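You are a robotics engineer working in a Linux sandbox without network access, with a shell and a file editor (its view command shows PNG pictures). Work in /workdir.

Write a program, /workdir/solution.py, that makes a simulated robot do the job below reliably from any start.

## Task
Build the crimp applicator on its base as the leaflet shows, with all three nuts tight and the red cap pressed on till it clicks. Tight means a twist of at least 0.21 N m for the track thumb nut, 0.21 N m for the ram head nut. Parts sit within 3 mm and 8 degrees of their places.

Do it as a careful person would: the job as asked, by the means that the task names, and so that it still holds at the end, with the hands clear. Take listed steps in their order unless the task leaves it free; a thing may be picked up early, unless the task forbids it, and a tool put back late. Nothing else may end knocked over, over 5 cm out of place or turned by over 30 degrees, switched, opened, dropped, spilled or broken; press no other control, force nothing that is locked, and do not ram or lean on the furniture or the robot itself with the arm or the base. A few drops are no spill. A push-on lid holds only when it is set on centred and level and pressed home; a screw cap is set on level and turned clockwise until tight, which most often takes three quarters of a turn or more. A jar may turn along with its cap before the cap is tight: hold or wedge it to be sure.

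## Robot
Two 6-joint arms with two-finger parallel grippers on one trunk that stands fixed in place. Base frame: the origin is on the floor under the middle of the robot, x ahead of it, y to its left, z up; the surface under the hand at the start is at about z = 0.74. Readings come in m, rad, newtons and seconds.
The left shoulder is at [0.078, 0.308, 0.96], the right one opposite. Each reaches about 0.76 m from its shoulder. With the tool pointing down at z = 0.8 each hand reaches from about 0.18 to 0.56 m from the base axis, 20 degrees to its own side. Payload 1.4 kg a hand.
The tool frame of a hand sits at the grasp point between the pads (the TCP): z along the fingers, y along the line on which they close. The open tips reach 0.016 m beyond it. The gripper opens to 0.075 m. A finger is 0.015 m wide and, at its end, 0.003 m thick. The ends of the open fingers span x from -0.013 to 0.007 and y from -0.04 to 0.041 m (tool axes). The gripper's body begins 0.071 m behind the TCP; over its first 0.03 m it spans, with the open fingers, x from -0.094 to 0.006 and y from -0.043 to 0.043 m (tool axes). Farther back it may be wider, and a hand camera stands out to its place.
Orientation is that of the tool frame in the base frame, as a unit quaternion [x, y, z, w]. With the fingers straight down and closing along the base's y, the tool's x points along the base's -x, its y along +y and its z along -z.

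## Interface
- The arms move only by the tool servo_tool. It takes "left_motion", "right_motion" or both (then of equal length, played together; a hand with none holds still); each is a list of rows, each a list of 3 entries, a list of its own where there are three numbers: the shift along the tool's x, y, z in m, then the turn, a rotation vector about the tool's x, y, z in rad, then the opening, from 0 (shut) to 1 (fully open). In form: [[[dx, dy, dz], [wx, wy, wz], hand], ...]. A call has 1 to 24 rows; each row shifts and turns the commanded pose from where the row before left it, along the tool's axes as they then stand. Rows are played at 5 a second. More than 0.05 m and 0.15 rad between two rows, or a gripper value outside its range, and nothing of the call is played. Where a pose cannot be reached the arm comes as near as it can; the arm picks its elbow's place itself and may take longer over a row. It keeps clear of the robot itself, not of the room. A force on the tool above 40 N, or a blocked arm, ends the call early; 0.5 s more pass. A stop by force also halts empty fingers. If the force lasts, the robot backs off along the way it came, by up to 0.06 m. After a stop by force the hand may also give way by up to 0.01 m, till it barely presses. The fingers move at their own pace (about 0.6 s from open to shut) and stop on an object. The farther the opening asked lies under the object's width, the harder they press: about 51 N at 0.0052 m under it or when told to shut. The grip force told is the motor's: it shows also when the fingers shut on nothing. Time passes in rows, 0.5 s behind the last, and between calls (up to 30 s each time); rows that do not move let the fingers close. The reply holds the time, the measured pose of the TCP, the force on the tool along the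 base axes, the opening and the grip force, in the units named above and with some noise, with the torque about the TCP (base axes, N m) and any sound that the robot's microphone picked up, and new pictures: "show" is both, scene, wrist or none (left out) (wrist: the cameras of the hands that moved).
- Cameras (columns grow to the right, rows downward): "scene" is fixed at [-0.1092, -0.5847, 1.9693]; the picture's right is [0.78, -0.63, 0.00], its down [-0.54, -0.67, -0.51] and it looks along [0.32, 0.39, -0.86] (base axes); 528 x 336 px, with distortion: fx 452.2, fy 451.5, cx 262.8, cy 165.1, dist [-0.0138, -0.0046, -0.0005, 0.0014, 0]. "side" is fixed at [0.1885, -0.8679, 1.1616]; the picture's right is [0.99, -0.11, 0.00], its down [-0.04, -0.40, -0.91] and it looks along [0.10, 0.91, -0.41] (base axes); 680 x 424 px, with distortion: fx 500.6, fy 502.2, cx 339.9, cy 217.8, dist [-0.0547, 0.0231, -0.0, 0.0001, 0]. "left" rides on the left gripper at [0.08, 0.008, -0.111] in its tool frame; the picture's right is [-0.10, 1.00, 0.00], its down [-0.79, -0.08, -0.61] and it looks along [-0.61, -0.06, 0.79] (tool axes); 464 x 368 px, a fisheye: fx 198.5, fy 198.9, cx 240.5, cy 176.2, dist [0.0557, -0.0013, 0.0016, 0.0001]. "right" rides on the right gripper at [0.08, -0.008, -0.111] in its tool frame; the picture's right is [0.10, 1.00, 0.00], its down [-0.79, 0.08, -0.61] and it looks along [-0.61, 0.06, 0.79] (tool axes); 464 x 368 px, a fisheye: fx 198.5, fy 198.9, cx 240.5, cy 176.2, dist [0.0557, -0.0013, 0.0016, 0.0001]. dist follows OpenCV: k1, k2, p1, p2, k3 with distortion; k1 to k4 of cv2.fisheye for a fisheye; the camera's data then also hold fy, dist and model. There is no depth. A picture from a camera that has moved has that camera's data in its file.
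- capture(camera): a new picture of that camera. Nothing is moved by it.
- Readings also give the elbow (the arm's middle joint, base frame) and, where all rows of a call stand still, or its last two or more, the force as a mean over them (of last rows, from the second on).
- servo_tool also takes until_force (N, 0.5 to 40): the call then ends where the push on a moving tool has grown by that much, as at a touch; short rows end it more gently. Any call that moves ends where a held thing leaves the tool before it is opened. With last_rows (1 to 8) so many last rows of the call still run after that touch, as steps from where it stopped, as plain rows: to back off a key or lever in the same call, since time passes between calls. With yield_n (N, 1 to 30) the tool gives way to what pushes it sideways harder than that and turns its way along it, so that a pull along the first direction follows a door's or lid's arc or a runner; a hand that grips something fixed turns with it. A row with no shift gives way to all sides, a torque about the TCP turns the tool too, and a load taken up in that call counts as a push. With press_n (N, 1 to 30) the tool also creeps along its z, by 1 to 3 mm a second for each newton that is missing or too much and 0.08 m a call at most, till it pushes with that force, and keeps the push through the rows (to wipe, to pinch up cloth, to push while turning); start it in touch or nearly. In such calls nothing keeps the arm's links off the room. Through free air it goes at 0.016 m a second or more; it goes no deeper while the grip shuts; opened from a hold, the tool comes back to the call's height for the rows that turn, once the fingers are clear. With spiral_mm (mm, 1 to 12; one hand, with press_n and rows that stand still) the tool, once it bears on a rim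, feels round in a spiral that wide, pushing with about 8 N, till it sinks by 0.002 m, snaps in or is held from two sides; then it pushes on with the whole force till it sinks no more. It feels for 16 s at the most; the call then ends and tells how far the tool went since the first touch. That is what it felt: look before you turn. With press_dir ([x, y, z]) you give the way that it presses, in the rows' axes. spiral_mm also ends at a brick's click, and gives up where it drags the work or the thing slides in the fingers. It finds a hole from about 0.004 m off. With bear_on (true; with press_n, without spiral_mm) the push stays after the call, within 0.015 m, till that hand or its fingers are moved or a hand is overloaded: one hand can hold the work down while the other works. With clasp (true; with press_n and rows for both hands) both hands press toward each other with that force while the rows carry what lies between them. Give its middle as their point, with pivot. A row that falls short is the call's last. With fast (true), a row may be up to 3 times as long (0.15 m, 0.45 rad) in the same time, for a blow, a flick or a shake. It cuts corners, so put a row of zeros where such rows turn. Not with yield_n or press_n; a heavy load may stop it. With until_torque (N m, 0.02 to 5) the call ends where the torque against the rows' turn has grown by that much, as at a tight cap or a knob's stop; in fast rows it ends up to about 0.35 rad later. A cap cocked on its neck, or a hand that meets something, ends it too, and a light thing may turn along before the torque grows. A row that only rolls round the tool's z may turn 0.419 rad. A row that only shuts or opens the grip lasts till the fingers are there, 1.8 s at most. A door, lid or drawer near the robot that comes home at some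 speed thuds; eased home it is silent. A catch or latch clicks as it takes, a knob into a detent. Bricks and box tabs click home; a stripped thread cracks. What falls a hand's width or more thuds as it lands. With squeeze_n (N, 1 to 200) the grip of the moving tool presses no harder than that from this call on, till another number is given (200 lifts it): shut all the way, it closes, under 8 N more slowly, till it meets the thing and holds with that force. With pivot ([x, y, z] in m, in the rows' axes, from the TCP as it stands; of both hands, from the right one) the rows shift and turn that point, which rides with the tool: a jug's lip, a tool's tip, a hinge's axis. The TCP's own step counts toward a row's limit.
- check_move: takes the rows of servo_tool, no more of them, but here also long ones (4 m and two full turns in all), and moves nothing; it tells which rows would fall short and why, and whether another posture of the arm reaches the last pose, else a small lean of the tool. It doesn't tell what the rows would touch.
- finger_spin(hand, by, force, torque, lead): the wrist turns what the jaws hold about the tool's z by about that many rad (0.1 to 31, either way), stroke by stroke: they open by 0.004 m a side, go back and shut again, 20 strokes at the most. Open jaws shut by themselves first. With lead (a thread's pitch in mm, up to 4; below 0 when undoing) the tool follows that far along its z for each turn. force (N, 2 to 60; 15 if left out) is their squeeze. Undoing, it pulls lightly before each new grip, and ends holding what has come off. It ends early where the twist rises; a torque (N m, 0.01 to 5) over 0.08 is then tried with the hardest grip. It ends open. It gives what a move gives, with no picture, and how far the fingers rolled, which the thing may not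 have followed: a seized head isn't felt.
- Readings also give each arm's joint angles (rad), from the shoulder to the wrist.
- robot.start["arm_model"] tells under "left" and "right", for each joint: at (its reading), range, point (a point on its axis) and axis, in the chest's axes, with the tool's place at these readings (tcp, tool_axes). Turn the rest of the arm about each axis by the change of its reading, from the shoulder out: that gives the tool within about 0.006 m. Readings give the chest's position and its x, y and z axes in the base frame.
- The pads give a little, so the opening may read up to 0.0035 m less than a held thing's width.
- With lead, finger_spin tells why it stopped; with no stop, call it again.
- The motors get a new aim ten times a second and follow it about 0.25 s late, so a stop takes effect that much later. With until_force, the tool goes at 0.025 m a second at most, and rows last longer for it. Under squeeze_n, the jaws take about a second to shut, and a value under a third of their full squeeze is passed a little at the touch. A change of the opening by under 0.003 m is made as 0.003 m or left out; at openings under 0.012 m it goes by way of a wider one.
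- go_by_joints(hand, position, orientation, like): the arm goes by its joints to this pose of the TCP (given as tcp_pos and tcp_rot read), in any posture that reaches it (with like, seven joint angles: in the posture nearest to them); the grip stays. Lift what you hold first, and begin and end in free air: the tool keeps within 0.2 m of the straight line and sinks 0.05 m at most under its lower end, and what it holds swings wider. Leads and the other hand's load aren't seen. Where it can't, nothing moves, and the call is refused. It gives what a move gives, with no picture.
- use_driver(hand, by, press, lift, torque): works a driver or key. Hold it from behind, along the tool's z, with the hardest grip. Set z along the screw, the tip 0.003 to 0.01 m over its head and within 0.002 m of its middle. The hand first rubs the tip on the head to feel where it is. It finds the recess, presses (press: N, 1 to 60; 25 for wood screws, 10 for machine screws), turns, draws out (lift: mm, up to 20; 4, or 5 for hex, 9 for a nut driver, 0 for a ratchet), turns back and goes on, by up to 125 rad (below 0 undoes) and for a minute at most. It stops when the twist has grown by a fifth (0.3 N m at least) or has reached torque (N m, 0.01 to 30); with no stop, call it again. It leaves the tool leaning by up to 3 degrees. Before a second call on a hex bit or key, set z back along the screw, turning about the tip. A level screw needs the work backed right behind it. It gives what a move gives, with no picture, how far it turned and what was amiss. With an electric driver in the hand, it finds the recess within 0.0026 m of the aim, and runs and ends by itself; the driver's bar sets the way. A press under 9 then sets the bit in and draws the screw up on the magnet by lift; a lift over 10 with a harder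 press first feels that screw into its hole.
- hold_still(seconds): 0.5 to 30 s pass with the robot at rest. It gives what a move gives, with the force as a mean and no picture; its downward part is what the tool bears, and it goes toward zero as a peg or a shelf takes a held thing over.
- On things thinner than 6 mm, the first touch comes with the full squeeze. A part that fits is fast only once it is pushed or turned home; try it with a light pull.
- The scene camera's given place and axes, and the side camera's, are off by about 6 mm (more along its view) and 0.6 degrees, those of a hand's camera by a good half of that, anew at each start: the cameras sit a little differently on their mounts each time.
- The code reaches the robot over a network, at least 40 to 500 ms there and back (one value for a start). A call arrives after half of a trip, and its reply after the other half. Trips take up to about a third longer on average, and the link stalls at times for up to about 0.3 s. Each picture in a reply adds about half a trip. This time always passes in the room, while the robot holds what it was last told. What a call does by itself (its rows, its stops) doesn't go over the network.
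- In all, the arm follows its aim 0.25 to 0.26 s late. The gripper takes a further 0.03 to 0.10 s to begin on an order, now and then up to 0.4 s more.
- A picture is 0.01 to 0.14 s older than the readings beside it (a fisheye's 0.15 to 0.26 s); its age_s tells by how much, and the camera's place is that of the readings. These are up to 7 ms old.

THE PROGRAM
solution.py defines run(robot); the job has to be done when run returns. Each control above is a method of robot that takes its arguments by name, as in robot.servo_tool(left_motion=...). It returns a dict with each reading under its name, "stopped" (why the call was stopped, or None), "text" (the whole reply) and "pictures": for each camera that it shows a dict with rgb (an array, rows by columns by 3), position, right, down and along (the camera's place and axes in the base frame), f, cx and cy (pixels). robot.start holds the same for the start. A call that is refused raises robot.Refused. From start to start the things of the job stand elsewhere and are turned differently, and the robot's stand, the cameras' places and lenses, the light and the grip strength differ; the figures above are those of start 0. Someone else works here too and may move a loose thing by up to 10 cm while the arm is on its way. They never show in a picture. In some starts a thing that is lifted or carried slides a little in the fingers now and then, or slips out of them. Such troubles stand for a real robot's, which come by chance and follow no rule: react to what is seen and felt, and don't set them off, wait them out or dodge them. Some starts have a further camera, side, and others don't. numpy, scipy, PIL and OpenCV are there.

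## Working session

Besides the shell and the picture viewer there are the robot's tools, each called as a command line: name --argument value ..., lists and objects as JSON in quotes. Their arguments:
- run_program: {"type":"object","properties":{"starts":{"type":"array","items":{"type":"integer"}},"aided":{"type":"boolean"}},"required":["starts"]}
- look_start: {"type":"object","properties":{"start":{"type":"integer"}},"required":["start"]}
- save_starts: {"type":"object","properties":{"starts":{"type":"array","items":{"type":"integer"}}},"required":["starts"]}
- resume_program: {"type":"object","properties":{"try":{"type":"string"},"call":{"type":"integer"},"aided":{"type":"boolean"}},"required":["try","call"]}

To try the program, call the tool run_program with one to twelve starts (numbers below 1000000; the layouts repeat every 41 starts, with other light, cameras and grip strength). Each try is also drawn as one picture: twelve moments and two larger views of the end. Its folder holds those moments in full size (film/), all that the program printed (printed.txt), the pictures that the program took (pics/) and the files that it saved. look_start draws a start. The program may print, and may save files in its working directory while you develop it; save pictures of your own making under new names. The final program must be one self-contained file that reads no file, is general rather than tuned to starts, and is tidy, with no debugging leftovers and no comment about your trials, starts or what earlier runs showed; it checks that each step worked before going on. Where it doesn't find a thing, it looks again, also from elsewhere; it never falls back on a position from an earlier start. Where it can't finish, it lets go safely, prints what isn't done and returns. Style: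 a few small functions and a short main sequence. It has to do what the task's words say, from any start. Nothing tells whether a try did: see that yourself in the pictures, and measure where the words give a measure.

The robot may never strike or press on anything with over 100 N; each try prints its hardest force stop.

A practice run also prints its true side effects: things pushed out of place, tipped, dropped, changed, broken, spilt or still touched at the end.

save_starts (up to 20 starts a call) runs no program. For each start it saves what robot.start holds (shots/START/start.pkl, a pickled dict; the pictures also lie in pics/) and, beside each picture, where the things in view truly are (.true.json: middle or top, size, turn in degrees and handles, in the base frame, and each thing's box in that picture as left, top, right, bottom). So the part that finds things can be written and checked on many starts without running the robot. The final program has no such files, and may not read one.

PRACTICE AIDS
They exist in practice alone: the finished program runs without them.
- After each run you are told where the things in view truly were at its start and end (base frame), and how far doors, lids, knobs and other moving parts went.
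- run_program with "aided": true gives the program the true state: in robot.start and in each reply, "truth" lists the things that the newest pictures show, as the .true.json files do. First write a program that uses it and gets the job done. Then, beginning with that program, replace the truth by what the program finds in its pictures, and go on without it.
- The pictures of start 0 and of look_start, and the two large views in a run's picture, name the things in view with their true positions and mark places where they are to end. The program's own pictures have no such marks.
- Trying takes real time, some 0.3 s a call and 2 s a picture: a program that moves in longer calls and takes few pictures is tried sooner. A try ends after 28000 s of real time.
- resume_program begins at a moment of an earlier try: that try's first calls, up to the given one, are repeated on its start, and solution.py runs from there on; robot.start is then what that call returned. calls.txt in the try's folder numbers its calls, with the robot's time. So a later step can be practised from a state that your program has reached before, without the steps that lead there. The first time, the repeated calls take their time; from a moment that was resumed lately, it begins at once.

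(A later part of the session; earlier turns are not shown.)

```bash
cd /workdir; cat src/g_bench.py src/h_finding.py
```

```text
# ---------------------------------------------------------------- what is known of the bench

PERCH_RADIUS = 0.06


@dataclass(eq=False)
class Part:
    kind: Kind
    at: np.ndarray              # where it lies loose, or lay last
    merit: float = 0.0          # how well the pictures showed it there; 0 while its place is not known
    level: bool = True          # whether it lies in one of its ways, and does not lean on something
    rivals: tuple = ()          # merits and poses of the other ways in which a survey could read it there
    sure: bool = False          # whether the last close look left no doubt about it
    fell: np.ndarray = None     # where it came down on the applicator, if it did
    in_hand: np.ndarray = None  # where it is in the hand that holds it
    as_taken: np.ndarray = None  # where it was taken to be when the fingers shut

    @property
    def shape(self):
        return self.kind.shape

    @property
    def centre(self):
        return self.kind.centre(self.at)

    @property
    def is_perched(self):
        """Whether it is thought to be on the applicator, where it fell."""
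        return self.fell is not None and norm((self.centre - self.kind.centre(self.fell))[:2]) < PERCH_RADIUS


class Bench:
    def __init__(self, arms, base):
        self.arms, self.base, self.first_base = arms, base, base
        self.boards = [base @ LEFT_PLACE, base @ RIGHT_PLACE]
        self.loose = [Part(step.kind, self.boards[step.kind not in LEFT_KINDS]) for step in STEPS]
        self.seated, self.misses, self.dice = [], [], np.random.default_rng(0)
        self.stale = True  # whether things have to be looked for afresh
        self.turns = 0.0   # how far the nut that was set on last has been turned

    def floor(self):
        return [(TABLE, shift(z=TABLE_Z)), (LEFT_BOARD, self.boards[0]), (RIGHT_BOARD, self.boards[1])]

    def applicator(self, without=None):
        return [(BASE, self.base)] + [(step.kind.shape, self.base @ step.seat) for step in self.seated if step is not without]

    def lying(self, without=()):
        """The loose parts whose places are known."""
        return [(part.shape, part.at) for part in self.loose if part.merit and part not in without]

    def things(self, without=None):
        """Everything that stands on the table and the boards."""
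        fixed = [(TRUNK, np.eye(4)), (LEAFLET, self.first_base), (NEIGHBOURS, self.first_base), (HOLDERS, self.boards[1])]
        return fixed + self.applicator(without) + self.lying([without])

    def other(self, arm):
        return self.arms[arm is self.arms[0]]

    def obstacles(self, arm):
        return self.floor() + self.things() + self.other(arm).zones()

    def at_home(self, kind, at):
        return kind in HOMES and norm(kind.centre(at) - kind.centre(self.boards[1] @ HOMES[kind])) < 6 * MM

    def steps_under(self, kind, at, radius=12 * MM):
        """The steps still to do whose pins or slot a part of their kind is on or over in this pose."""
        ways = {step: kind.centre(at) - kind.centre(self.base @ step.seat) for step in STEPS if step.kind is kind and step not in self.seated}
        return [step for step, way in ways.items() if norm(way[:2]) < radius and way[2] > -2.5 * MM]

    def lift(self, part):
        """How far the part has to be raised to be clear of what it lies in or on."""
        pins = [(step.entry + 4) * MM + TABLE_Z - part.kind.lowest(part.at) for step in self.steps_under(part.kind, part.at)]
        return max([part.kind.lift * MM if self.at_home(part.kind, part.at) else 30 * MM] + pins)

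    def times_missed(self, kind, at):
        """How often a close look has not borne out a part of this kind there."""
        return sum(other is kind and norm(centre - kind.centre(at)) < 12 * MM for other, centre in self.misses)

    def call_on(self, arm):
        """Gets the other arm out of this one's way."""
        park(self.other(arm), self.obstacles(self.other(arm)))

    def see_base(self, view):
        """The base's pose as this view has it."""
        others, error = self.applicator()[1:], spread(0.02, 0.01)
        found = fit(BASE, self.base, [view], spread(2, 0.5), others, view_error=error)
        if found.support < 0.35:
            slid = fit(BASE, self.base, [view], spread(3, 0.5), others, MEDIUM, view.slid(BASE, self.base, 11, others, (0,)), error)
            again = best_fit(BASE, self.base, [view], np.diag(spread(3, 0.5)), others, 8, error)
            note("  base first", round(found.support, 2), round(slid.support, 2), round(again.support, 2))
            found = max(found, slid, again, key=lambda found: found.support)
        note("  base", round(found.support, 2), found.count, mmdeg(gap(found.at, self.base)))
        if found.support < 0.24:
            show(view, BASE, found.at)
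            raise Surprise("the base is not where it was")
        return found.at

    def find_base(self, arm):
        self.call_on(arm)
        found = on_table(search_base(arm, self.obstacles(arm), self.seated, [self.base])[1].at)
        if np.abs(gap(found, self.base) / spread(3, 1)).max() > 1:
            note("base moved", mmdeg(gap(found, self.base)))
            self.base = found


# ---------------------------------------------------------------- finding the boards and the loose parts

SURVEY_ERROR = spread(1.2, 0.4)
CELL = np.array([1.6, 1.6, 3.0]) * MM
# Colours beside the boards', as logarithms of red to green, blue to green and green; and how far they stray.
SHADES = np.array([(1, -1, 0), (0, -1, 1), (0, 1, 0)], np.float32).T
TABLE_SHADE = np.array([-0.09, 0.07, -0.24])
COLOURS = {"gold": ((0.19, -0.8, -0.1), (0.1, 0.35, 0.8)), "orange": ((0.44, -0.48, -0.4), (0.15, 0.2, 0.7)),
           "red": ((0.95, 0.05, -0.9), (0.35, 0.18, 0.7)), "black": ((0.02, 0, -1.1), (0.07, 0.07, 0.42)),
           "silver": ((-0.013, 0.04, 0), (0.03, 0.022, 0.55))}


def find_board(views, board, usual, others):
    low, high = usual[:2, 3] - 0.27, usual[:2, 3] + 0.27
    fits = [fit(board, guess, views, spread((8, 8, 0.1), (0.05, 0.05, 3)), others, WIDE, view_error=SURVEY_ERROR)
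            for guess in patches(views, board, (1, 0, 0), low, high)[:3]]
    return max(fits, key=lambda found: found.support)


def floor_heights(bench, points):
    """How high over the table the boards, the base's plate or the applicator's broad tops are under these points."""
    heights = np.zeros(points.shape[:-1])
    for shape, at in bench.floor()[1:] + bench.applicator():
        local = carry(inverse(at), points)[..., :2]
        for low, high in ((corners.min(0), corners.max(0)) for corners in shape.corners if np.ptp(corners, axis=0)[:2].min() > 15 * MM):
            top = at[2, 3] + high[2] - TABLE_Z
            over = ((local > low[:2]) & (local < high[:2])).all(-1) & ((points[..., 2] > TABLE_Z + top) | (top < 19 * MM))
            heights = np.maximum(heights, over * top)
    return heights


class Evidence:
    """A view with, for each pixel, how far it sees and how like each of the colours it is."""

    def __init__(self, bench, view, screens):
        self.view, self.depths = view, view.depths(screens)
        shades = np.log(cv2.GaussianBlur(view.image, (0, 0), 0.7) + 3) @ SHADES
        shades -= self.colour_cast(bench, shades)
        likenesses = [np.exp(-0.5 * norm((shades - mean) / stray) ** 3) for mean, stray in COLOURS.values()]
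        self.colours = np.rint(255 * np.dstack(likenesses)).astype(np.uint8)

    def colour_cast(self, bench, shades):
        spots = carry(bench.first_base, np.mgrid[-0.21:0.15:0.008, -0.44:0.44:0.008, 0:1].reshape(3, -1).T)
        heights = floor_heights(bench, spots)
        pixels, weights = self.weigh((spots + heights[:, None] * UP)[None])
        seen = (weights[0] > 0.2 * weights.max()) & (heights < 10 * MM)
        return np.median(sample(shades, pixels)[0][seen] - (heights[seen, None] == 0) * TABLE_SHADE, 0) if seen.any() else 0

    def weigh(self, points):
        pixels, distances = self.view.project(points), norm(points - self.view.eye)
        return pixels, (sample(self.depths, pixels) > distances) * np.minimum(0.3 / distances, 1.3) ** 3


class Volume:
    """What the views agree on at each point of a box over the table: colours and level edges."""

    def __init__(self, bench, evidence, low, high, top=0.0):
        self.low, size = low, np.ceil((high - low) / CELL).astype(int)
        self.spots = low + np.moveaxis(np.indices((*size[:2], 1)), 0, -1)[:, :, 0] * CELL
        self.floor = TABLE_Z + floor_heights(bench, self.spots + top * UP)
        self.edges, colours = np.zeros(size, np.complex64), np.zeros((len(COLOURS), *size), np.uint8)
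        for layer in range(size[2]):
            self.edges[..., layer], colours[..., layer] = self.layer(evidence, self.spots + layer * CELL * UP)
        self.colours = dict(zip(COLOURS, colours))

    def layer(self, evidence, points):
        edges, weights = np.zeros(points.shape[:2], np.complex64), np.full(points.shape[:2], 0.5, np.float32)
        colours = np.zeros((*points.shape[:2], len(COLOURS)), np.float32)
        for each in evidence:
            ends = np.maximum((each.view.eye - self.low + [[-0.3], [0.3]]) / CELL, 0).astype(int)
            window = slice(*ends[:, 0]), slice(*ends[:, 1])
            if points[window].size:
                pixels, weight = each.weigh(points[window])
                weight, flat = cv2.erode(weight.astype(np.float32), np.ones((3, 3))), sample(each.view.image, pixels)
                slopes = (cv2.Sobel(flat, -1, 0, 1) + 1j * cv2.Sobel(flat, -1, 1, 0)) / 8
                strength = norm(slopes) + 1e-3
                edges[window] -= weight * (slopes ** 2).sum(-1) / (strength * (strength + 12))
                colours[window] += weight[..., None] * sample(each.colours, pixels)
                weights[window] += weight
        edges /= weights
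        return edges - gaussian_filter(edges, 3), np.rint(np.moveaxis(colours, -1, 0) / weights)

    def read(self, values, points):
        index = 0
        for axis, (size, low, cell) in enumerate(zip(values.shape, self.low.tolist(), CELL.tolist())):
            index = index * size + np.clip(((points[..., axis] - low) / cell + 0.5).astype(np.int32), 0, size - 1)
        return values.take(index)

    def merits(self, look, poses):
        """How well each pose explains the pictures: the colour inside the part but not round it, and its edges."""
        merits = []
        for some in np.array_split(poses.astype(np.float32), 1 + len(poses) // 1000):
            ways = (some[:, 0, :3] - 1j * some[:, 1, :3]) @ look.tangents.T
            edges = (self.read(self.edges, carry(some, look.edges)) * ways ** 2).real.mean(1)
            merits.append(self.read(self.colours[look.colour], carry(some, look.points)) @ look.signs / 255 + 1.5 * edges)
        return np.concatenate(merits)

    def dropped(self, look, poses):
        """The poses, lowered or raised till the part touches what is under it."""
        feet = carry(poses, look.feet)
        return raised(poses, (self.read(self.floor, feet) - feet[..., 2]).max(1))


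@dataclass
class Look:
    """How a part shows from above, as points in its own frame."""
    colour: str
    points: np.ndarray  # just inside and just outside it
    signs: np.ndarray
    edges: np.ndarray
    tangents: np.ndarray
    feet: np.ndarray


@lru_cache(None)
def look_of(kind, way):
    """The look of a part that lies in one of its ways, or, with None, of what stands out of its holder."""
    shape, rng = kind.shape, np.random.default_rng(0)
    up = (UPRIGHT if way is None else kind.ways[way])[2, :3]
    bottom, sky = (shape.vertices @ up).min(), shape.bounds.mean(0) + up
    standing = way is None or kind.stands(way)
    low, high = (0.45 * shape.bounds[1, 2], 1) if standing else (bottom + 2 * MM, bottom + 45 * MM)
    points = rng.uniform(shape.bounds[0] - 5 * MM, shape.bounds[1] + 5 * MM, (20000, 3))
    points = points[(points @ up > low) & (points @ up < high)]
    depths = np.min([(points @ planes[:, :3].T + planes[:, 3]).max(1) for planes, colour in zip(shape.planes, shape.colours) if colour], 0)
    inside = points[(depths < -0.7 * MM) & (depths > -3 * MM)][:70]
    outside = points[(depths > 2 * MM) & (depths < 4.5 * MM) & ~hidden(sky, points, shape.planes)][:80]
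    edges, tangents = shape.outline(sky)
    shown = ~hidden(sky, edges, shape.planes) & (np.abs(tangents @ up) < 0.7) & (edges @ up > low) & (edges @ up < high)
    shown = rng.permutation(np.flatnonzero(shown))[:70]
    feet = shape.probes[np.argsort(shape.probes @ up)[:len(shape.probes) // 2]]
    signs = np.r_[np.full(len(inside), 1 / len(inside)), np.full(len(outside), -1 / len(outside))]
    arrays = np.vstack([inside, outside]), signs, edges[shown], tangents[shown], feet[::1 + len(feet) // 60]
    return Look(shape.colours[0], *[array.astype(np.float32) for array in arrays])


def rough_poses(volume, kind, way, allowed, count):
    """The best level poses of a part that lies so, well apart from each other."""
    look, lying = look_of(kind, way), kind.resting(np.zeros(3), kind.ways[way])
    stride, low, high = (1, 0.037, 0.08) if kind.stands(way) else (1 + int(kind.size / 0.035), -0.003, 0.033)
    heights = volume.low[2] + CELL[2] * np.arange(volume.edges.shape[2]) - volume.floor[..., None]
    inside = carry(lying, look.points[look.signs > 0])
    heart = inside[norm(inside - inside.mean(0)).argmin()] * [1, 1, 0]
    coloured = allowed & ((volume.colours[look.colour] > 90) & (heights > low) & (heights < high)).any(2)
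    spots = volume.spots[::stride, ::stride][coloured[::stride, ::stride]]
    merits, poses = [], []
    for yaw in [0] if kind.is_round and abs(lying[2, 2]) > 0.9 else np.arange(0, 360, 22.5 / stride ** 0.8) * DEG:
        level = pose(spots) @ turn("z", yaw) @ pose(-heart) @ lying
        level = raised(level, volume.read(volume.floor, kind.centre(level)) - TABLE_Z)
        worths = volume.merits(look, level)
        best = np.argsort(-worths)[:800]
        poses.append(level[best])
        merits.append(worths[best])
    poses, chosen = np.vstack(poses)[np.argsort(-np.concatenate(merits))], []
    marks = kind.centre(poses) if kind.size < 0.07 else carry(poses, kind.shape.bounds).reshape(-1, 6) / 2
    while len(poses) and len(chosen) < count:
        chosen.append(poses[0])
        apart = norm(marks - marks[0]) > 12 * MM
        poses, marks = poses[apart], marks[apart]
    return chosen


def polished(volume, kind, way, at):
    """The merit of the best pose round about, in which the part may also lean, and that pose."""
    look, rng, middle = look_of(kind, way), np.random.default_rng(0), pose(kind.shape.bounds.mean(0))
    across, brood, rounds, shrink = (3.5, 30, 8, 0.8) if kind is RAM else (2.5, 12, 5, 0.7)
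    doubt = spread((across, across, 0), np.array([1, 1, 0.7]) * min(18, 1.0 / kind.size))
    steps = rng.normal(size=(42 * brood, 6)) * doubt
    for number in range(rounds):
        steps[30::3, 3:5] = 0
        leaning = nudged(nudged(at @ middle, steps * [1, 1, 1, 0, 0, 1]), steps * [0, 0, 0, 1, 1, 0])
        poses = volume.dropped(look, leaning @ inverse(middle))
        merits = volume.merits(look, poses)
        best = np.argsort(15 * kind.centre(poses)[:, 2] - merits)[:25]
        steps = np.tile(steps[best], (brood, 1))
        steps[25:] += rng.normal(size=steps[25:].shape) * doubt * 0.5 * shrink ** number
    return merits[best[0]], poses[best[0]]


def candidates(bench, evidence, volume, kind, allowed, count):
    """Merits and poses in which the views may show a part of this kind."""
    found = [polished(volume, kind, way, at) for way in range(len(kind.ways))
             for at in rough_poses(volume, kind, way, allowed, count * (1 + (kind is RAM)))]
    home = bench.boards[1] @ HOMES[kind] if kind in HOMES else None
    if home is not None and volume.read(allowed, kind.centre(home)):
        corners = carry(home, kind.shape.vertices)
        tall = Volume(bench, evidence, corners.min(0) - 15 * MM, corners.max(0) + 15 * MM)
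        about = nudged(home, np.random.default_rng(0).normal(size=(200, 6)) * spread((1.5, 1.5, 0.5), 0.5))
        found.append((tall.merits(look_of(kind, None), about).max() + 0.15, home))
    return found


def hypotheses(bench, views, parts, radius, count, top=0.0):
    """Merits, kinds and poses for the parts, within the radius of where they were thought to be, on tops so high at most."""
    screens = bench.applicator() + [(HOLDERS, bench.boards[1])] + bench.lying(parts)
    evidence = [Evidence(bench, view, screens) for view in views]
    centres, margin = np.array([part.centre for part in parts]), radius + max(part.kind.size for part in parts) / 2 + 8 * MM
    height = 0.084 if any(part.kind.stands(-1) for part in parts) else 0.054
    table = bench.first_base[:3, 3] + [(-0.29, -0.64, 0), (0.2, 0.62, height + top)]
    volume = Volume(bench, evidence, *np.clip([centres.min(0) - margin - UP, centres.max(0) + margin + UP], *table), top)
    local, found = carry(inverse(bench.first_base), volume.spots), []
    for kind in dict.fromkeys(part.kind for part in parts):
        near = np.any([norm((volume.spots - part.centre)[..., :2]) < radius + kind.size / 8 for part in parts if part.kind is kind], 0)
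        allowed = near & (local[..., 0] > -0.258) & (local[..., 0] < 0.165) & (local[..., 1] > -0.53)
        for merit, at in candidates(bench, evidence, volume, kind, allowed, count):
            others = [thing for thing in screens if thing[0] is not HOLDERS or not bench.at_home(kind, at)]
            if merit > 0.25 and not any(clash((kind.shape, at), thing, bool(top) or thing[0] is BASE) for thing in others):
                found.append((merit, kind, at))
    return sorted(found, key=lambda each: -each[0])


def clash(first, second, may_stack=False):
    """Whether much of one thing would be inside the other, or just over or under it."""
    for (shape, at), (other, other_at) in ((first, second), (second, first)):
        points = carry(at, shape.filling)
        depths = [other.distances(carry(inverse(other_at), points + lift * MM * UP)) for lift in ((0,) if may_stack else (-7, 0, 7))]
        if np.mean(np.min(depths, 0) < -0.5 * MM) > 0.25:
            return True
    return False


def locate(bench, views, parts, radius):
    """Gives the parts the places that together explain the views best, and their merits; 0 where there is none."""
    found = hypotheses(bench, views, parts, radius, 5) if parts else []
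    for part in parts:
        part.merit = 0
    if not found:
        return
    merits, kinds, poses = zip(*found)
    rows = [[each is kind for each in kinds] for kind in set(kinds)]
    limits = [sum(part.kind is kind for part in parts) for kind in set(kinds)]
    for i, j in itertools.combinations(range(len(found)), 2):
        near = norm(kinds[i].centre(poses[i]) - kinds[j].centre(poses[j])) < (kinds[i].size + kinds[j].size) / 2
        if near and clash((kinds[i].shape, poses[i]), (kinds[j].shape, poses[j])):
            rows.append(np.isin(np.arange(len(found)), (i, j)))
            limits.append(1)
    worths = np.array([merit ** 2 * kind.size ** 0.5 * 0.65 ** bench.times_missed(kind, at) for merit, kind, at in found])
    chosen = milp(-worths, integrality=np.ones(len(found)), bounds=(0, 1), constraints=(np.array(rows, float), 0, limits)).x > 0.5
    for merit, kind, at in itertools.compress(found, chosen):
        part = min((part for part in parts if part.kind is kind and not part.merit), key=lambda part: norm(part.centre - kind.centre(at)))
        part.at, part.merit = at, merit
        part.rivals = [(worth, there) for worth, other, there in found
                       if other is kind and there is not at and norm(kind.centre(there) - part.centre) < kind.size / 2][:5]
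```

```bash
cd /workdir; cat src/i_planning.py src/p_job.py src/k_dragging.py
```

```text
# ---------------------------------------------------------------- choosing grasps, and where to set a part down between them

TILTS = np.arange(48) * 7.5 * DEG
# Where on the pads a part is pinched: x and the way up from the tip, in mm, and the cost.
PAD_SPOTS = ((0.5, 1.5, 1.6), (0.5, 3.5, 0.5), (0, 6, 0), (3.7, 2, 2.6))
BACK_OFF = np.array([0, 8, 18, 32]) * MM
TAKING_SLACK, LEAVING_SLACK = 10 * MM, 5 * MM
REGRASP_COST, LEAN_COST, SLOP_COST, BLIND_COST = 4.0, 0.7, 1.5, 6.0


@lru_cache(None)
def grasps(kind):
    """The hand's poses on a part, their widths and costs; grasps that differ only in tilt follow each other."""
    hands, widths, costs = [], [], []
    for point, axis, width, own in kind.pinches:
        sides = [0] if len(kind.alike) > 1 and kind is not LEVER else [0, np.pi]
        for side, (x, depth, cost) in itertools.product(sides, PAD_SPOTS):
            frame = pose(np.array(point) * MM) @ turn("z", side + {"x": np.pi / 2, "y": 0}[axis]) @ FINGERS_DOWN
            poses = frame @ turn("y", TILTS) @ shift(-x * MM, 0, depth * MM - FINGER_TIP)
            cuts = clearance(hand_with_camera(round(width) + 8), poses, [(kind.shape, np.eye(4))]) < 2.4 * MM
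            hands.append(poses)
            widths.append(np.full(len(poses), width * MM))
            costs.append(np.where(cuts, np.inf, cost + own))
    return np.vstack(hands), np.concatenate(widths), np.concatenate(costs)


def posture_costs(arm, hands, lift):
    """How awkward it is for the arm to hold its hand like this, and higher by the lift; inf where it can't."""
    room = np.minimum(arm.room(hands), joint_room(arm.joints_for(raised(hands, lift))) + 0.02)
    lean = np.arccos(np.clip(-hands[:, 2, 2], -1, 1))
    return np.where(room > 0.04, 0.1 / np.maximum(room, 0.04) + (lean / (35 * DEG)) ** 2 + arm.wariness(hands), np.inf)


def blindness(hands, things):
    """How much the things hide from the camera what is between the fingers, there and a little way back."""
    targets = np.array([(8, y, 2) for y in (-9, 0, 9)] * 2) * MM
    eyes = CAMERA - np.repeat([0, BACK_OFF[-1]], 3)[:, None] * UP
    eyes, targets = (carry(hands, points).reshape(-1, 3) for points in (eyes, targets))
    return hidden(eyes, targets, placed_planes(things)).reshape(-1, 6).mean(1)


def squeeze_costs(hands, width, floor, things, lift):
    """How cramped it is for the hand to come and go there; inf where it does not fit."""
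    shape = hand_with_camera(round(width / MM))
    costs = np.where(clearance(shape, hands, floor[1:], 4 * MM) > 0.7 * MM, 0.0, np.inf)
    beside = np.full(len(hands), 9 * MM)
    for moved in [hands @ shift(z=-way) for way in BACK_OFF] + [raised(hands, lift * share) for share in (0.3, 1)]:
        some = np.flatnonzero(np.isfinite(costs) & (beside > -1.5 * MM))
        beside[some] = np.minimum(beside[some], clearance(shape, moved[some], things, 9 * MM))
    costs = np.where(beside > -1.5 * MM, costs + ((9 * MM - beside) / (4 * MM)) ** 2.5, np.inf)
    costs[np.isfinite(costs)] += BLIND_COST * blindness(hands[np.isfinite(costs)], things)
    return costs


def above(level, kind, at, slack):
    """For each grasp and each of the part's like poses: whether the hand points down and stays over the level."""
    holds, widths, own = grasps(kind)
    hands = at @ kind.alike @ holds[:, None]
    fine = np.isfinite(own)[:, None] & (hands[..., 2, 2] < -0.2)
    for width in np.unique(widths):
        some = fine & (widths == width)[:, None]
        heights = hands[some][:, 2, :3] @ hand_with_camera(round((width + slack) / MM)).vertices.T
        fine[some] = heights.min(1) + hands[some][:, 2, 3] > level + 0.7 * MM
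    return fine


class Station:
    """A pose of a part, and what it costs each arm to hold it there by each grasp in each of its like poses."""

    def __init__(self, bench, kind, at, things, slack, lift, fine=None):
        self.bench, self.kind, self.at, self.things, self.slack, self.lift = bench, kind, at, things, slack, lift
        self.rows = np.argwhere(above(TABLE_Z, kind, at, slack) if fine is None else fine)
        self.hands = at @ kind.alike[self.rows[:, 1]] @ grasps(kind)[0][self.rows[:, 0]]
        self.postures = np.array([posture_costs(arm, self.hands, lift) for arm in bench.arms])
        self.squeezes, self.checked = np.zeros(len(self.rows)), np.zeros(len(grasps(kind)[0]), bool)
        self.update()

    def update(self):
        self.costs = np.full((2, len(self.checked), len(self.kind.alike)), np.inf, np.float32)
        self.costs[:, self.rows[:, 0], self.rows[:, 1]] = self.postures + self.squeezes
        self.least = self.costs.min(2)

    def check(self, grasp):
        """Adds what the things round about cost to this grasp and its neighbours in tilt. Tells if that was news."""
        if self.checked[grasp]:
            return False
        family = np.arange(len(self.checked)) // 12 == grasp // 12
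        some = family[self.rows[:, 0]] & np.isfinite(self.postures).any(0)
        width = grasps(self.kind)[1][grasp] + self.slack
        self.squeezes[some] = squeeze_costs(self.hands[some], width, self.bench.floor(), self.things, self.lift)
        self.checked |= family
        self.update()
        return True

    def best(self):
        """The least cost of holding the part here, with the arm and the grasp that have it."""
        while True:
            costs = self.least + grasps(self.kind)[2]
            arm, grasp = np.unravel_index(costs.argmin(), costs.shape)
            if np.isinf(costs.min()) or not self.check(grasp):
                return costs.min(), arm, grasp

    def hand(self, arm, grasp):
        return self.at @ self.kind.alike[self.costs[arm, grasp].argmin()] @ grasps(self.kind)[0][grasp]


def free_spots(bench, part):
    """Level places with room round them: the best in the middle, on the left and on the right."""
    front = bench.first_base[0, 3] - 0.21
    spots = np.array([(x, y, TABLE_Z) for x in np.arange(front + 0.05, 0.5, 0.015) for y in np.arange(-0.42, 0.43, 0.015)])
    size = norm(np.ptp(part.shape.bounds, axis=0)) / 2
    level = np.ones(len(spots), bool)
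    for board, at in bench.floor()[1:]:
        outside = (np.abs(carry(inverse(at), spots)[:, :2]) - board.bounds[1, :2]).max(1)
        spots[outside < 0, 2] += BOARD_TOP * MM
        level &= np.abs(outside) > size + 12 * MM
    probes = np.vstack([carry(at, shape.probes) for shape, at in bench.things(part)[1:]])
    room = cKDTree(probes[probes[:, 2] < TABLE_Z + 0.08, :2]).query(spots[:, :2])[0] - size
    spots, room = spots[level & (room > 12 * MM)], room[level & (room > 12 * MM)]
    wishes = [(0.33, 0.0), (0.38, 0.23), (0.38, -0.23), (0.46, 0.33), (0.46, -0.33)]
    best = {(0.4 * norm(spots[:, :2] - wish) - np.minimum(room, 0.06)).argmin() for wish in wishes if len(spots)}
    return spots[sorted(best)]


def stopovers(bench, part):
    """The poses in which the part may be set down."""
    kind, things, stations = part.kind, bench.things(part), []
    for rest in kind.rests:
        level = abs(rest[2, 2]) > 0.9
        if kind.is_round and not level and part.at[2, 2] > 0.7:
            continue
        yaws = ROUND[:1] if kind.is_round and level else ROUND[:12] if level and kind.alike is HALVES else ROUND
        fine = above(0, kind, kind.resting(np.zeros(3), rest), TAKING_SLACK)
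        for spot, yaw in itertools.product(free_spots(bench, part), yaws):
            stations.append(Station(bench, kind, kind.resting(spot, yaw @ rest), things, TAKING_SLACK, 30 * MM, fine))
    return stations


@dataclass
class Move:
    """An arm takes a part by the hold and brings it to its seat with a spin, or else to a stopover."""
    arm: Arm
    hold: np.ndarray
    width: float
    spin: np.ndarray = None
    stopover: np.ndarray = None


def cheapest_chain(stations, own, direct):
    """The cheapest legs from the first station to the second, and their cost.

    A leg is (from, to, arm, grasp on taking, grasp on leaving). The two grasps differ where the part is let go
    of while it leans a little, to settle by itself.
    """
    least, slop = np.array([station.least for station in stations]), stations[0].kind.slop
    numbers, slops = np.arange(len(own)), np.arange(-slop, slop + 1)
    neighbours = numbers - numbers % len(TILTS) + (numbers + slops[:, None]) % len(TILTS)
    leavings = least[..., neighbours] + SLOP_COST * np.abs(slops)[:, None] + REGRASP_COST
    leavings[1] = np.where(slops[:, None] == 0, least[1][:, None], np.inf)
    to_go, legs, best_leavings = np.full(len(stations), np.inf), {}, leavings.min(2)
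    to_go[1] = 0
    for first in [False] * 3 * (len(stations) > 2) + [True]:
        arrivals = best_leavings + to_go[:, None, None]
        arrivals[:1 + (first and not direct)] = np.inf
        totals = least + arrivals.min(0) + own
        for start in np.flatnonzero((totals.min((1, 2)) < to_go - 1e-6) & ((np.arange(len(stations)) == 0) == first)):
            arm, grasp = divmod(totals[start].argmin(), len(own))
            end = arrivals[:, arm, grasp].argmin()
            legs[start] = start, end, arm, grasp, neighbours[leavings[end, arm, :, grasp].argmin(), grasp]
            to_go[start] = totals[start, arm, grasp]
    chain = [legs[0]] if 0 in legs else []
    while chain and chain[-1][1] != 1:
        chain.append(legs[chain[-1][1]])
    return chain, to_go[0]


def first_station(bench, part, things):
    """The station where the part lies. One that leans too much for the fingers is taken as if it leaned less."""
    middle, twist, options = pose(part.centre), gap(levelled(bench, part.kind, part.at), part.at)[3:], []
    for share in (0,) if part.level else (0, 0.3, 0.6, 0.9):
        at = nudged(middle, share * np.r_[0, 0, 1.5 * MM, twist]) @ inverse(middle) @ part.at
        station = Station(bench, part.kind, at, things, TAKING_SLACK, bench.lift(part))
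        options.append((station.best()[0] + 12 * share, share, station))
    return min(options, key=lambda option: option[0])[1:]


def checked_chain(bench, part, stations, own, direct):
    """The cheapest chain whose grasps have room; stopovers are added to the stations when they may pay."""
    while True:
        chain, cost = cheapest_chain(stations, own, direct)
        if any([stations[start].check(taking) | stations[end].check(leaving) for start, end, _, taking, leaving in chain]):
            continue
        if len(stations) > 2 or cost < REGRASP_COST + 3 or not (more := stopovers(bench, part)):
            return chain, cost
        stations += more


def plan(bench, part, step, whim=0):
    """The first move of the best way to get the part to its place; the more whim, the likelier another way."""
    kind, things = part.kind, bench.things(part)
    _, widths, own = grasps(kind)
    own = own + whim * np.repeat(bench.dice.uniform(size=len(own) // 4), 4)
    part.at = kind.squared(part.at @ kind.alike[(part.at @ kind.alike)[:, 2, 2].round(3).argmax()])
    share, first = first_station(bench, part, things)
    stations, seat, best = [first, None], raised(bench.base @ step.seat, 2 * MM), (np.inf, None)
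    for angle, lean in zip(step.leans, step.leanings):
        if best[0] > angle * LEAN_COST + 3:
            stations[1] = Station(bench, kind, seat @ lean, things, LEAVING_SLACK, step.descent)
            chain, cost = checked_chain(bench, part, stations, own, not share)
            if cost + angle * LEAN_COST < best[0]:
                note("plan", kind.name, "share %.1f lean %d" % (share, angle), "%.1f" % cost, [(bench.arms[a].side, g // 192, g // 48 % 4, (g % 48 * 7.5 + 180) % 360 - 180, h - g, stations[e].at[:3, 3].round(2).tolist(), stations[e].at[2, :3].round(1).tolist()) for _, e, a, g, h in np.array(chain).tolist()])
                _, end, arm, taking, leaving = chain[0]
                hold = inverse(part.at) @ first.hand(arm, taking)
                move, there = Move(bench.arms[arm], hold, widths[taking]), stations[end].hand(arm, leaving) @ inverse(hold)
                if end == 1:
                    move.spin = inverse(seat) @ there
                else:
                    move.stopover = raised(there, kind.lowest(stations[end].at) - kind.lowest(there))
                best = cost + angle * LEAN_COST, move
    if best[1] is None:
        raise Trouble(f"no grasp takes the {kind.name} to its place")
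    return best[1]


def handiest(bench, arm, poses, slack, lift):
    """The number of the pose to which the arm can best bring the part as it holds it, or None."""
    hands = poses @ inverse(arm.load.in_hand)
    costs = posture_costs(arm, hands, lift)
    costs[carry(hands, hand_with_camera(round((arm.width + slack) / MM)).vertices)[..., 2].min(1) < TABLE_Z - MM] = np.inf
    some = np.argsort(costs)[:min(np.isfinite(costs).sum(), 60)]
    costs = costs[some] + squeeze_costs(hands[some], arm.width + slack, bench.floor()[:1], bench.things(), lift)
    return some[costs.argmin()] if np.isfinite(costs).any() else None


# ---------------------------------------------------------------- the job

ATTEMPTS = 14


def fetch(bench, step, attempt):
    """Takes the step's part, setting it down and taking it anew as needed. Returns the arm and the part's spin."""
    for handled in range(6):
        parts = sorted((part for part in bench.loose if part.kind is step.kind and part.merit), key=lambda part: -part.merit)
        if not parts:
            raise Surprise(f"the {step.kind.name} is not to be seen")
        part = next((part for part in parts if part.is_perched), parts[attempt // 2 % len(parts)])
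        examine(bench, part, attempt + handled)
        off_seat = np.abs(gap(part.at @ part.kind.alike, bench.base @ step.seat) / spread(2.5, 8)).max(-1).min()
        if off_seat < 1 and attempt < 6 and step.kind not in (CAP, *NUTS):
            bench.loose.remove(part)
            bench.seated.append(step)
            raise Trouble(f"the {step.kind.name} has dropped into its seat")
        if make_way(bench, part):
            continue
        move = plan(bench, part, step, whim=min(attempt // 2, 3))
        take(bench, part, move, attempt)
        if move.stopover is None:
            return move.arm, move.spin
        set_down(bench, move.arm, move.stopover)
    raise Trouble(f"the {step.kind.name} does not come to lie as it should")


def notice_drops(bench):
    """Counts a part that has left the fingers as loose again, and notes where it came down if that was on the applicator."""
    for arm in bench.arms:
        if arm.load and arm.width < 2 * MM:
            part, arm.load, bench.stale = arm.load, None, True
            fall = raised(arm.hand @ part.in_hand, -np.arange(0, 0.4, 2 * MM))
            landings = fall[clearance(part.shape, fall, bench.applicator()) < MM]
            part.at, part.merit, part.fell = (landings[0], 0.3, landings[0]) if len(landings) else (on_table(arm.hand), 0, None)
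            part.level, part.rivals = False, ()
            bench.loose.append(part)


def put_in(bench, step, attempt):
    """Brings the step's part into its place from wherever it is. Returns the arm, and whether it felt the seat."""
    arm = next((arm for arm in bench.arms if arm.load), None)
    if arm:
        if bench.stale:
            bench.find_base(arm)
            fit_held(arm, arm.look(), [], swing=5)
        for spins in step.leanings[:, None] @ step.kind.alike:
            best = handiest(bench, arm, raised(bench.base @ step.seat, 2 * MM) @ spins, LEAVING_SLACK, step.descent)
            if best is not None and (attempt % 2 == 0 or step.kind.is_tall or bench.stale):
                return arm, Mounting(bench, arm, step, spins[best]).run()
        set_aside(bench, arm)
    if bench.stale:
        bench.find_base(bench.arms[0])
        survey(bench)
    arm, spin = fetch(bench, step, attempt)
    return arm, Mounting(bench, arm, step, spin).run()


def carry_out(bench, step):
    """Does one line of the leaflet, and tries again after whatever goes wrong."""
    for arm in bench.arms:
        arm.setbacks = []
    for attempt in range(ATTEMPTS):
        note("STEP", STEPS.index(step), step.kind.name, "attempt", attempt)
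        try:
            if step not in bench.seated:
                arm, felt_home = put_in(bench, step, attempt)
            else:
                arm, felt_home = bench.arms[step.place[1] < 0], False
                bench.find_base(arm)
                if step.kind in NUTS:
                    check_seat(bench, arm, step, True, PITCH * max(THREAD_TURNS - bench.turns, 0))
            if step.kind in NUTS:
                arm, felt_home = Screwing(bench, step, attempt).run(), True
            return check_seat(bench, arm, step, felt_home)
        except (Trouble, ValueError) as trouble:
            note("TROUBLE", trouble, "" if isinstance(trouble, Trouble) else __import__("traceback").format_exc())
            print(f"{step.kind.name}: {trouble}")
            bench.stale |= isinstance(trouble, Surprise) or attempt % 3 == 2
            for arm in bench.arms:
                arm.setbacks.append(arm.errand)
            notice_drops(bench)
    raise Trouble(f"gave up on the {step.kind.name}")


def leave(bench):
    """Puts down what a hand still holds and takes both hands clear."""
    for arm in bench.arms:
        with contextlib.suppress(Trouble):
            if arm.load:
                set_aside(bench, arm)
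        with contextlib.suppress(Trouble):
            park(arm, bench.obstacles(arm))


# ---------------------------------------------------------------- dragging a part to where a hand can take it

AWKWARD, DRAG_LIFT, DRAG_WIDTH, DRAG_FORCE = 10.0, 20 * MM, 3 * MM, 3.0


def better_places(bench, part):
    """The level shifts of the part that leave it where it is easy enough to take, the best first."""
    kind, things, found = part.kind, bench.things(part), []
    for way in np.vstack([length * ROUND[::2, :3, 0] for length in (0.03, 0.055)]):
        at, passed = levelled(bench, kind, pose(way) @ part.at), pose(np.linspace(0.3, 1, 4)[:, None] * way) @ part.at
        even = np.ptp(floor_heights(bench, carry(at, kind.shape.vertices))) == 0 and kind.centre(at)[2] < part.centre[2] + 2 * MM
        if even and kind.centre(at)[0] > bench.first_base[0, 3] - 0.2 and clearance(kind.shape, passed, things).min() > 2 * MM:
            found.append((Station(bench, kind, at, things, TAKING_SLACK, 30 * MM).best()[0], way))
    return [way for cost, way in sorted(found, key=lambda each: each[0]) if cost < 0.7 * AWKWARD]


def dragging_stroke(bench, part, way):
    """The arm and the two ends of the best stroke that shifts the part by the way with the fingertips on it, or None."""
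    below = part.centre - 5 * MM * unit(way)
    share = ray_entries(below + 0.1 * UP, below[None] - 0.1 * UP, placed_planes([(part.shape, part.at)])).min()
    top = below + (0.1 - 0.2 * min(share, 0.5) + 1.5 * MM) * UP
    yaw, tilt, easing, roll = DEG * np.array(list(itertools.product(range(0, 360, 15), range(0, 57, 4), (0, 14), (-90, 0, 90)))).T
    path = np.array([pose(top + share * way) @ turn("z", yaw) @ turn("y", tilt - share * easing) @ FINGERS_DOWN
                     @ turn("z", roll) @ shift(-1.3 * MM, 0, -FINGER_TIP) for share in np.linspace(0, 1, 4)])
    costs = np.array([posture_costs(arm, path[0], DRAG_LIFT) + posture_costs(arm, path[-1], DRAG_LIFT) for arm in bench.arms])
    some, things = np.flatnonzero(np.isfinite(costs).any(0)), bench.floor() + bench.things(part)
    for hands in path:
        some = some[clearance(hand_with_camera(round(DRAG_WIDTH / MM)), hands[some], things, 5 * MM) >= 5 * MM]
    if not len(some):
        return None
    side, best = divmod(costs[:, some].argmin(), len(some))
    return bench.arms[side], path[0, some[best]], path[-1, some[best]]


def drag(bench, part, arm, first, last):
    bench.call_on(arm)
    arm.travel(arm.joints_for(raised(first, DRAG_LIFT)), bench.obstacles(arm), DRAG_WIDTH)
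    off = pose(part.kind.centre(seen_again(bench, part, arm.look()).at) - part.centre)
    for _ in range(2):
        arm.glide(raised(off @ first, 3 * MM), pace=5 * MM)
    path = arm.straight(off @ first, off @ last, 3 * MM)
    arm.bear(path[0], -DRAG_FORCE * UP)
    arm.follow(path, free=False, push=np.array([arm.strain(joints, -DRAG_FORCE * UP) for joints in path]))
    arm.glide(raised(arm.hand, DRAG_LIFT), free=False)


def make_way(bench, part):
    """Drags a part that lies out of reach or hemmed in to a better place. Tells whether it did."""
    if bench.at_home(part.kind, part.at) or first_station(bench, part, bench.things(part))[1].best()[0] < AWKWARD:
        return False
    for way in better_places(bench, part):
        if stroke := dragging_stroke(bench, part, way):
            note("rake", stroke[0].side, way / MM, "tilt", np.arccos([-stroke[1][2, 2], -stroke[2][2, 2]]) / DEG)
            drag(bench, part, *stroke)
            part.at = levelled(bench, part.kind, pose(way) @ part.at)
            return True
    return False
```

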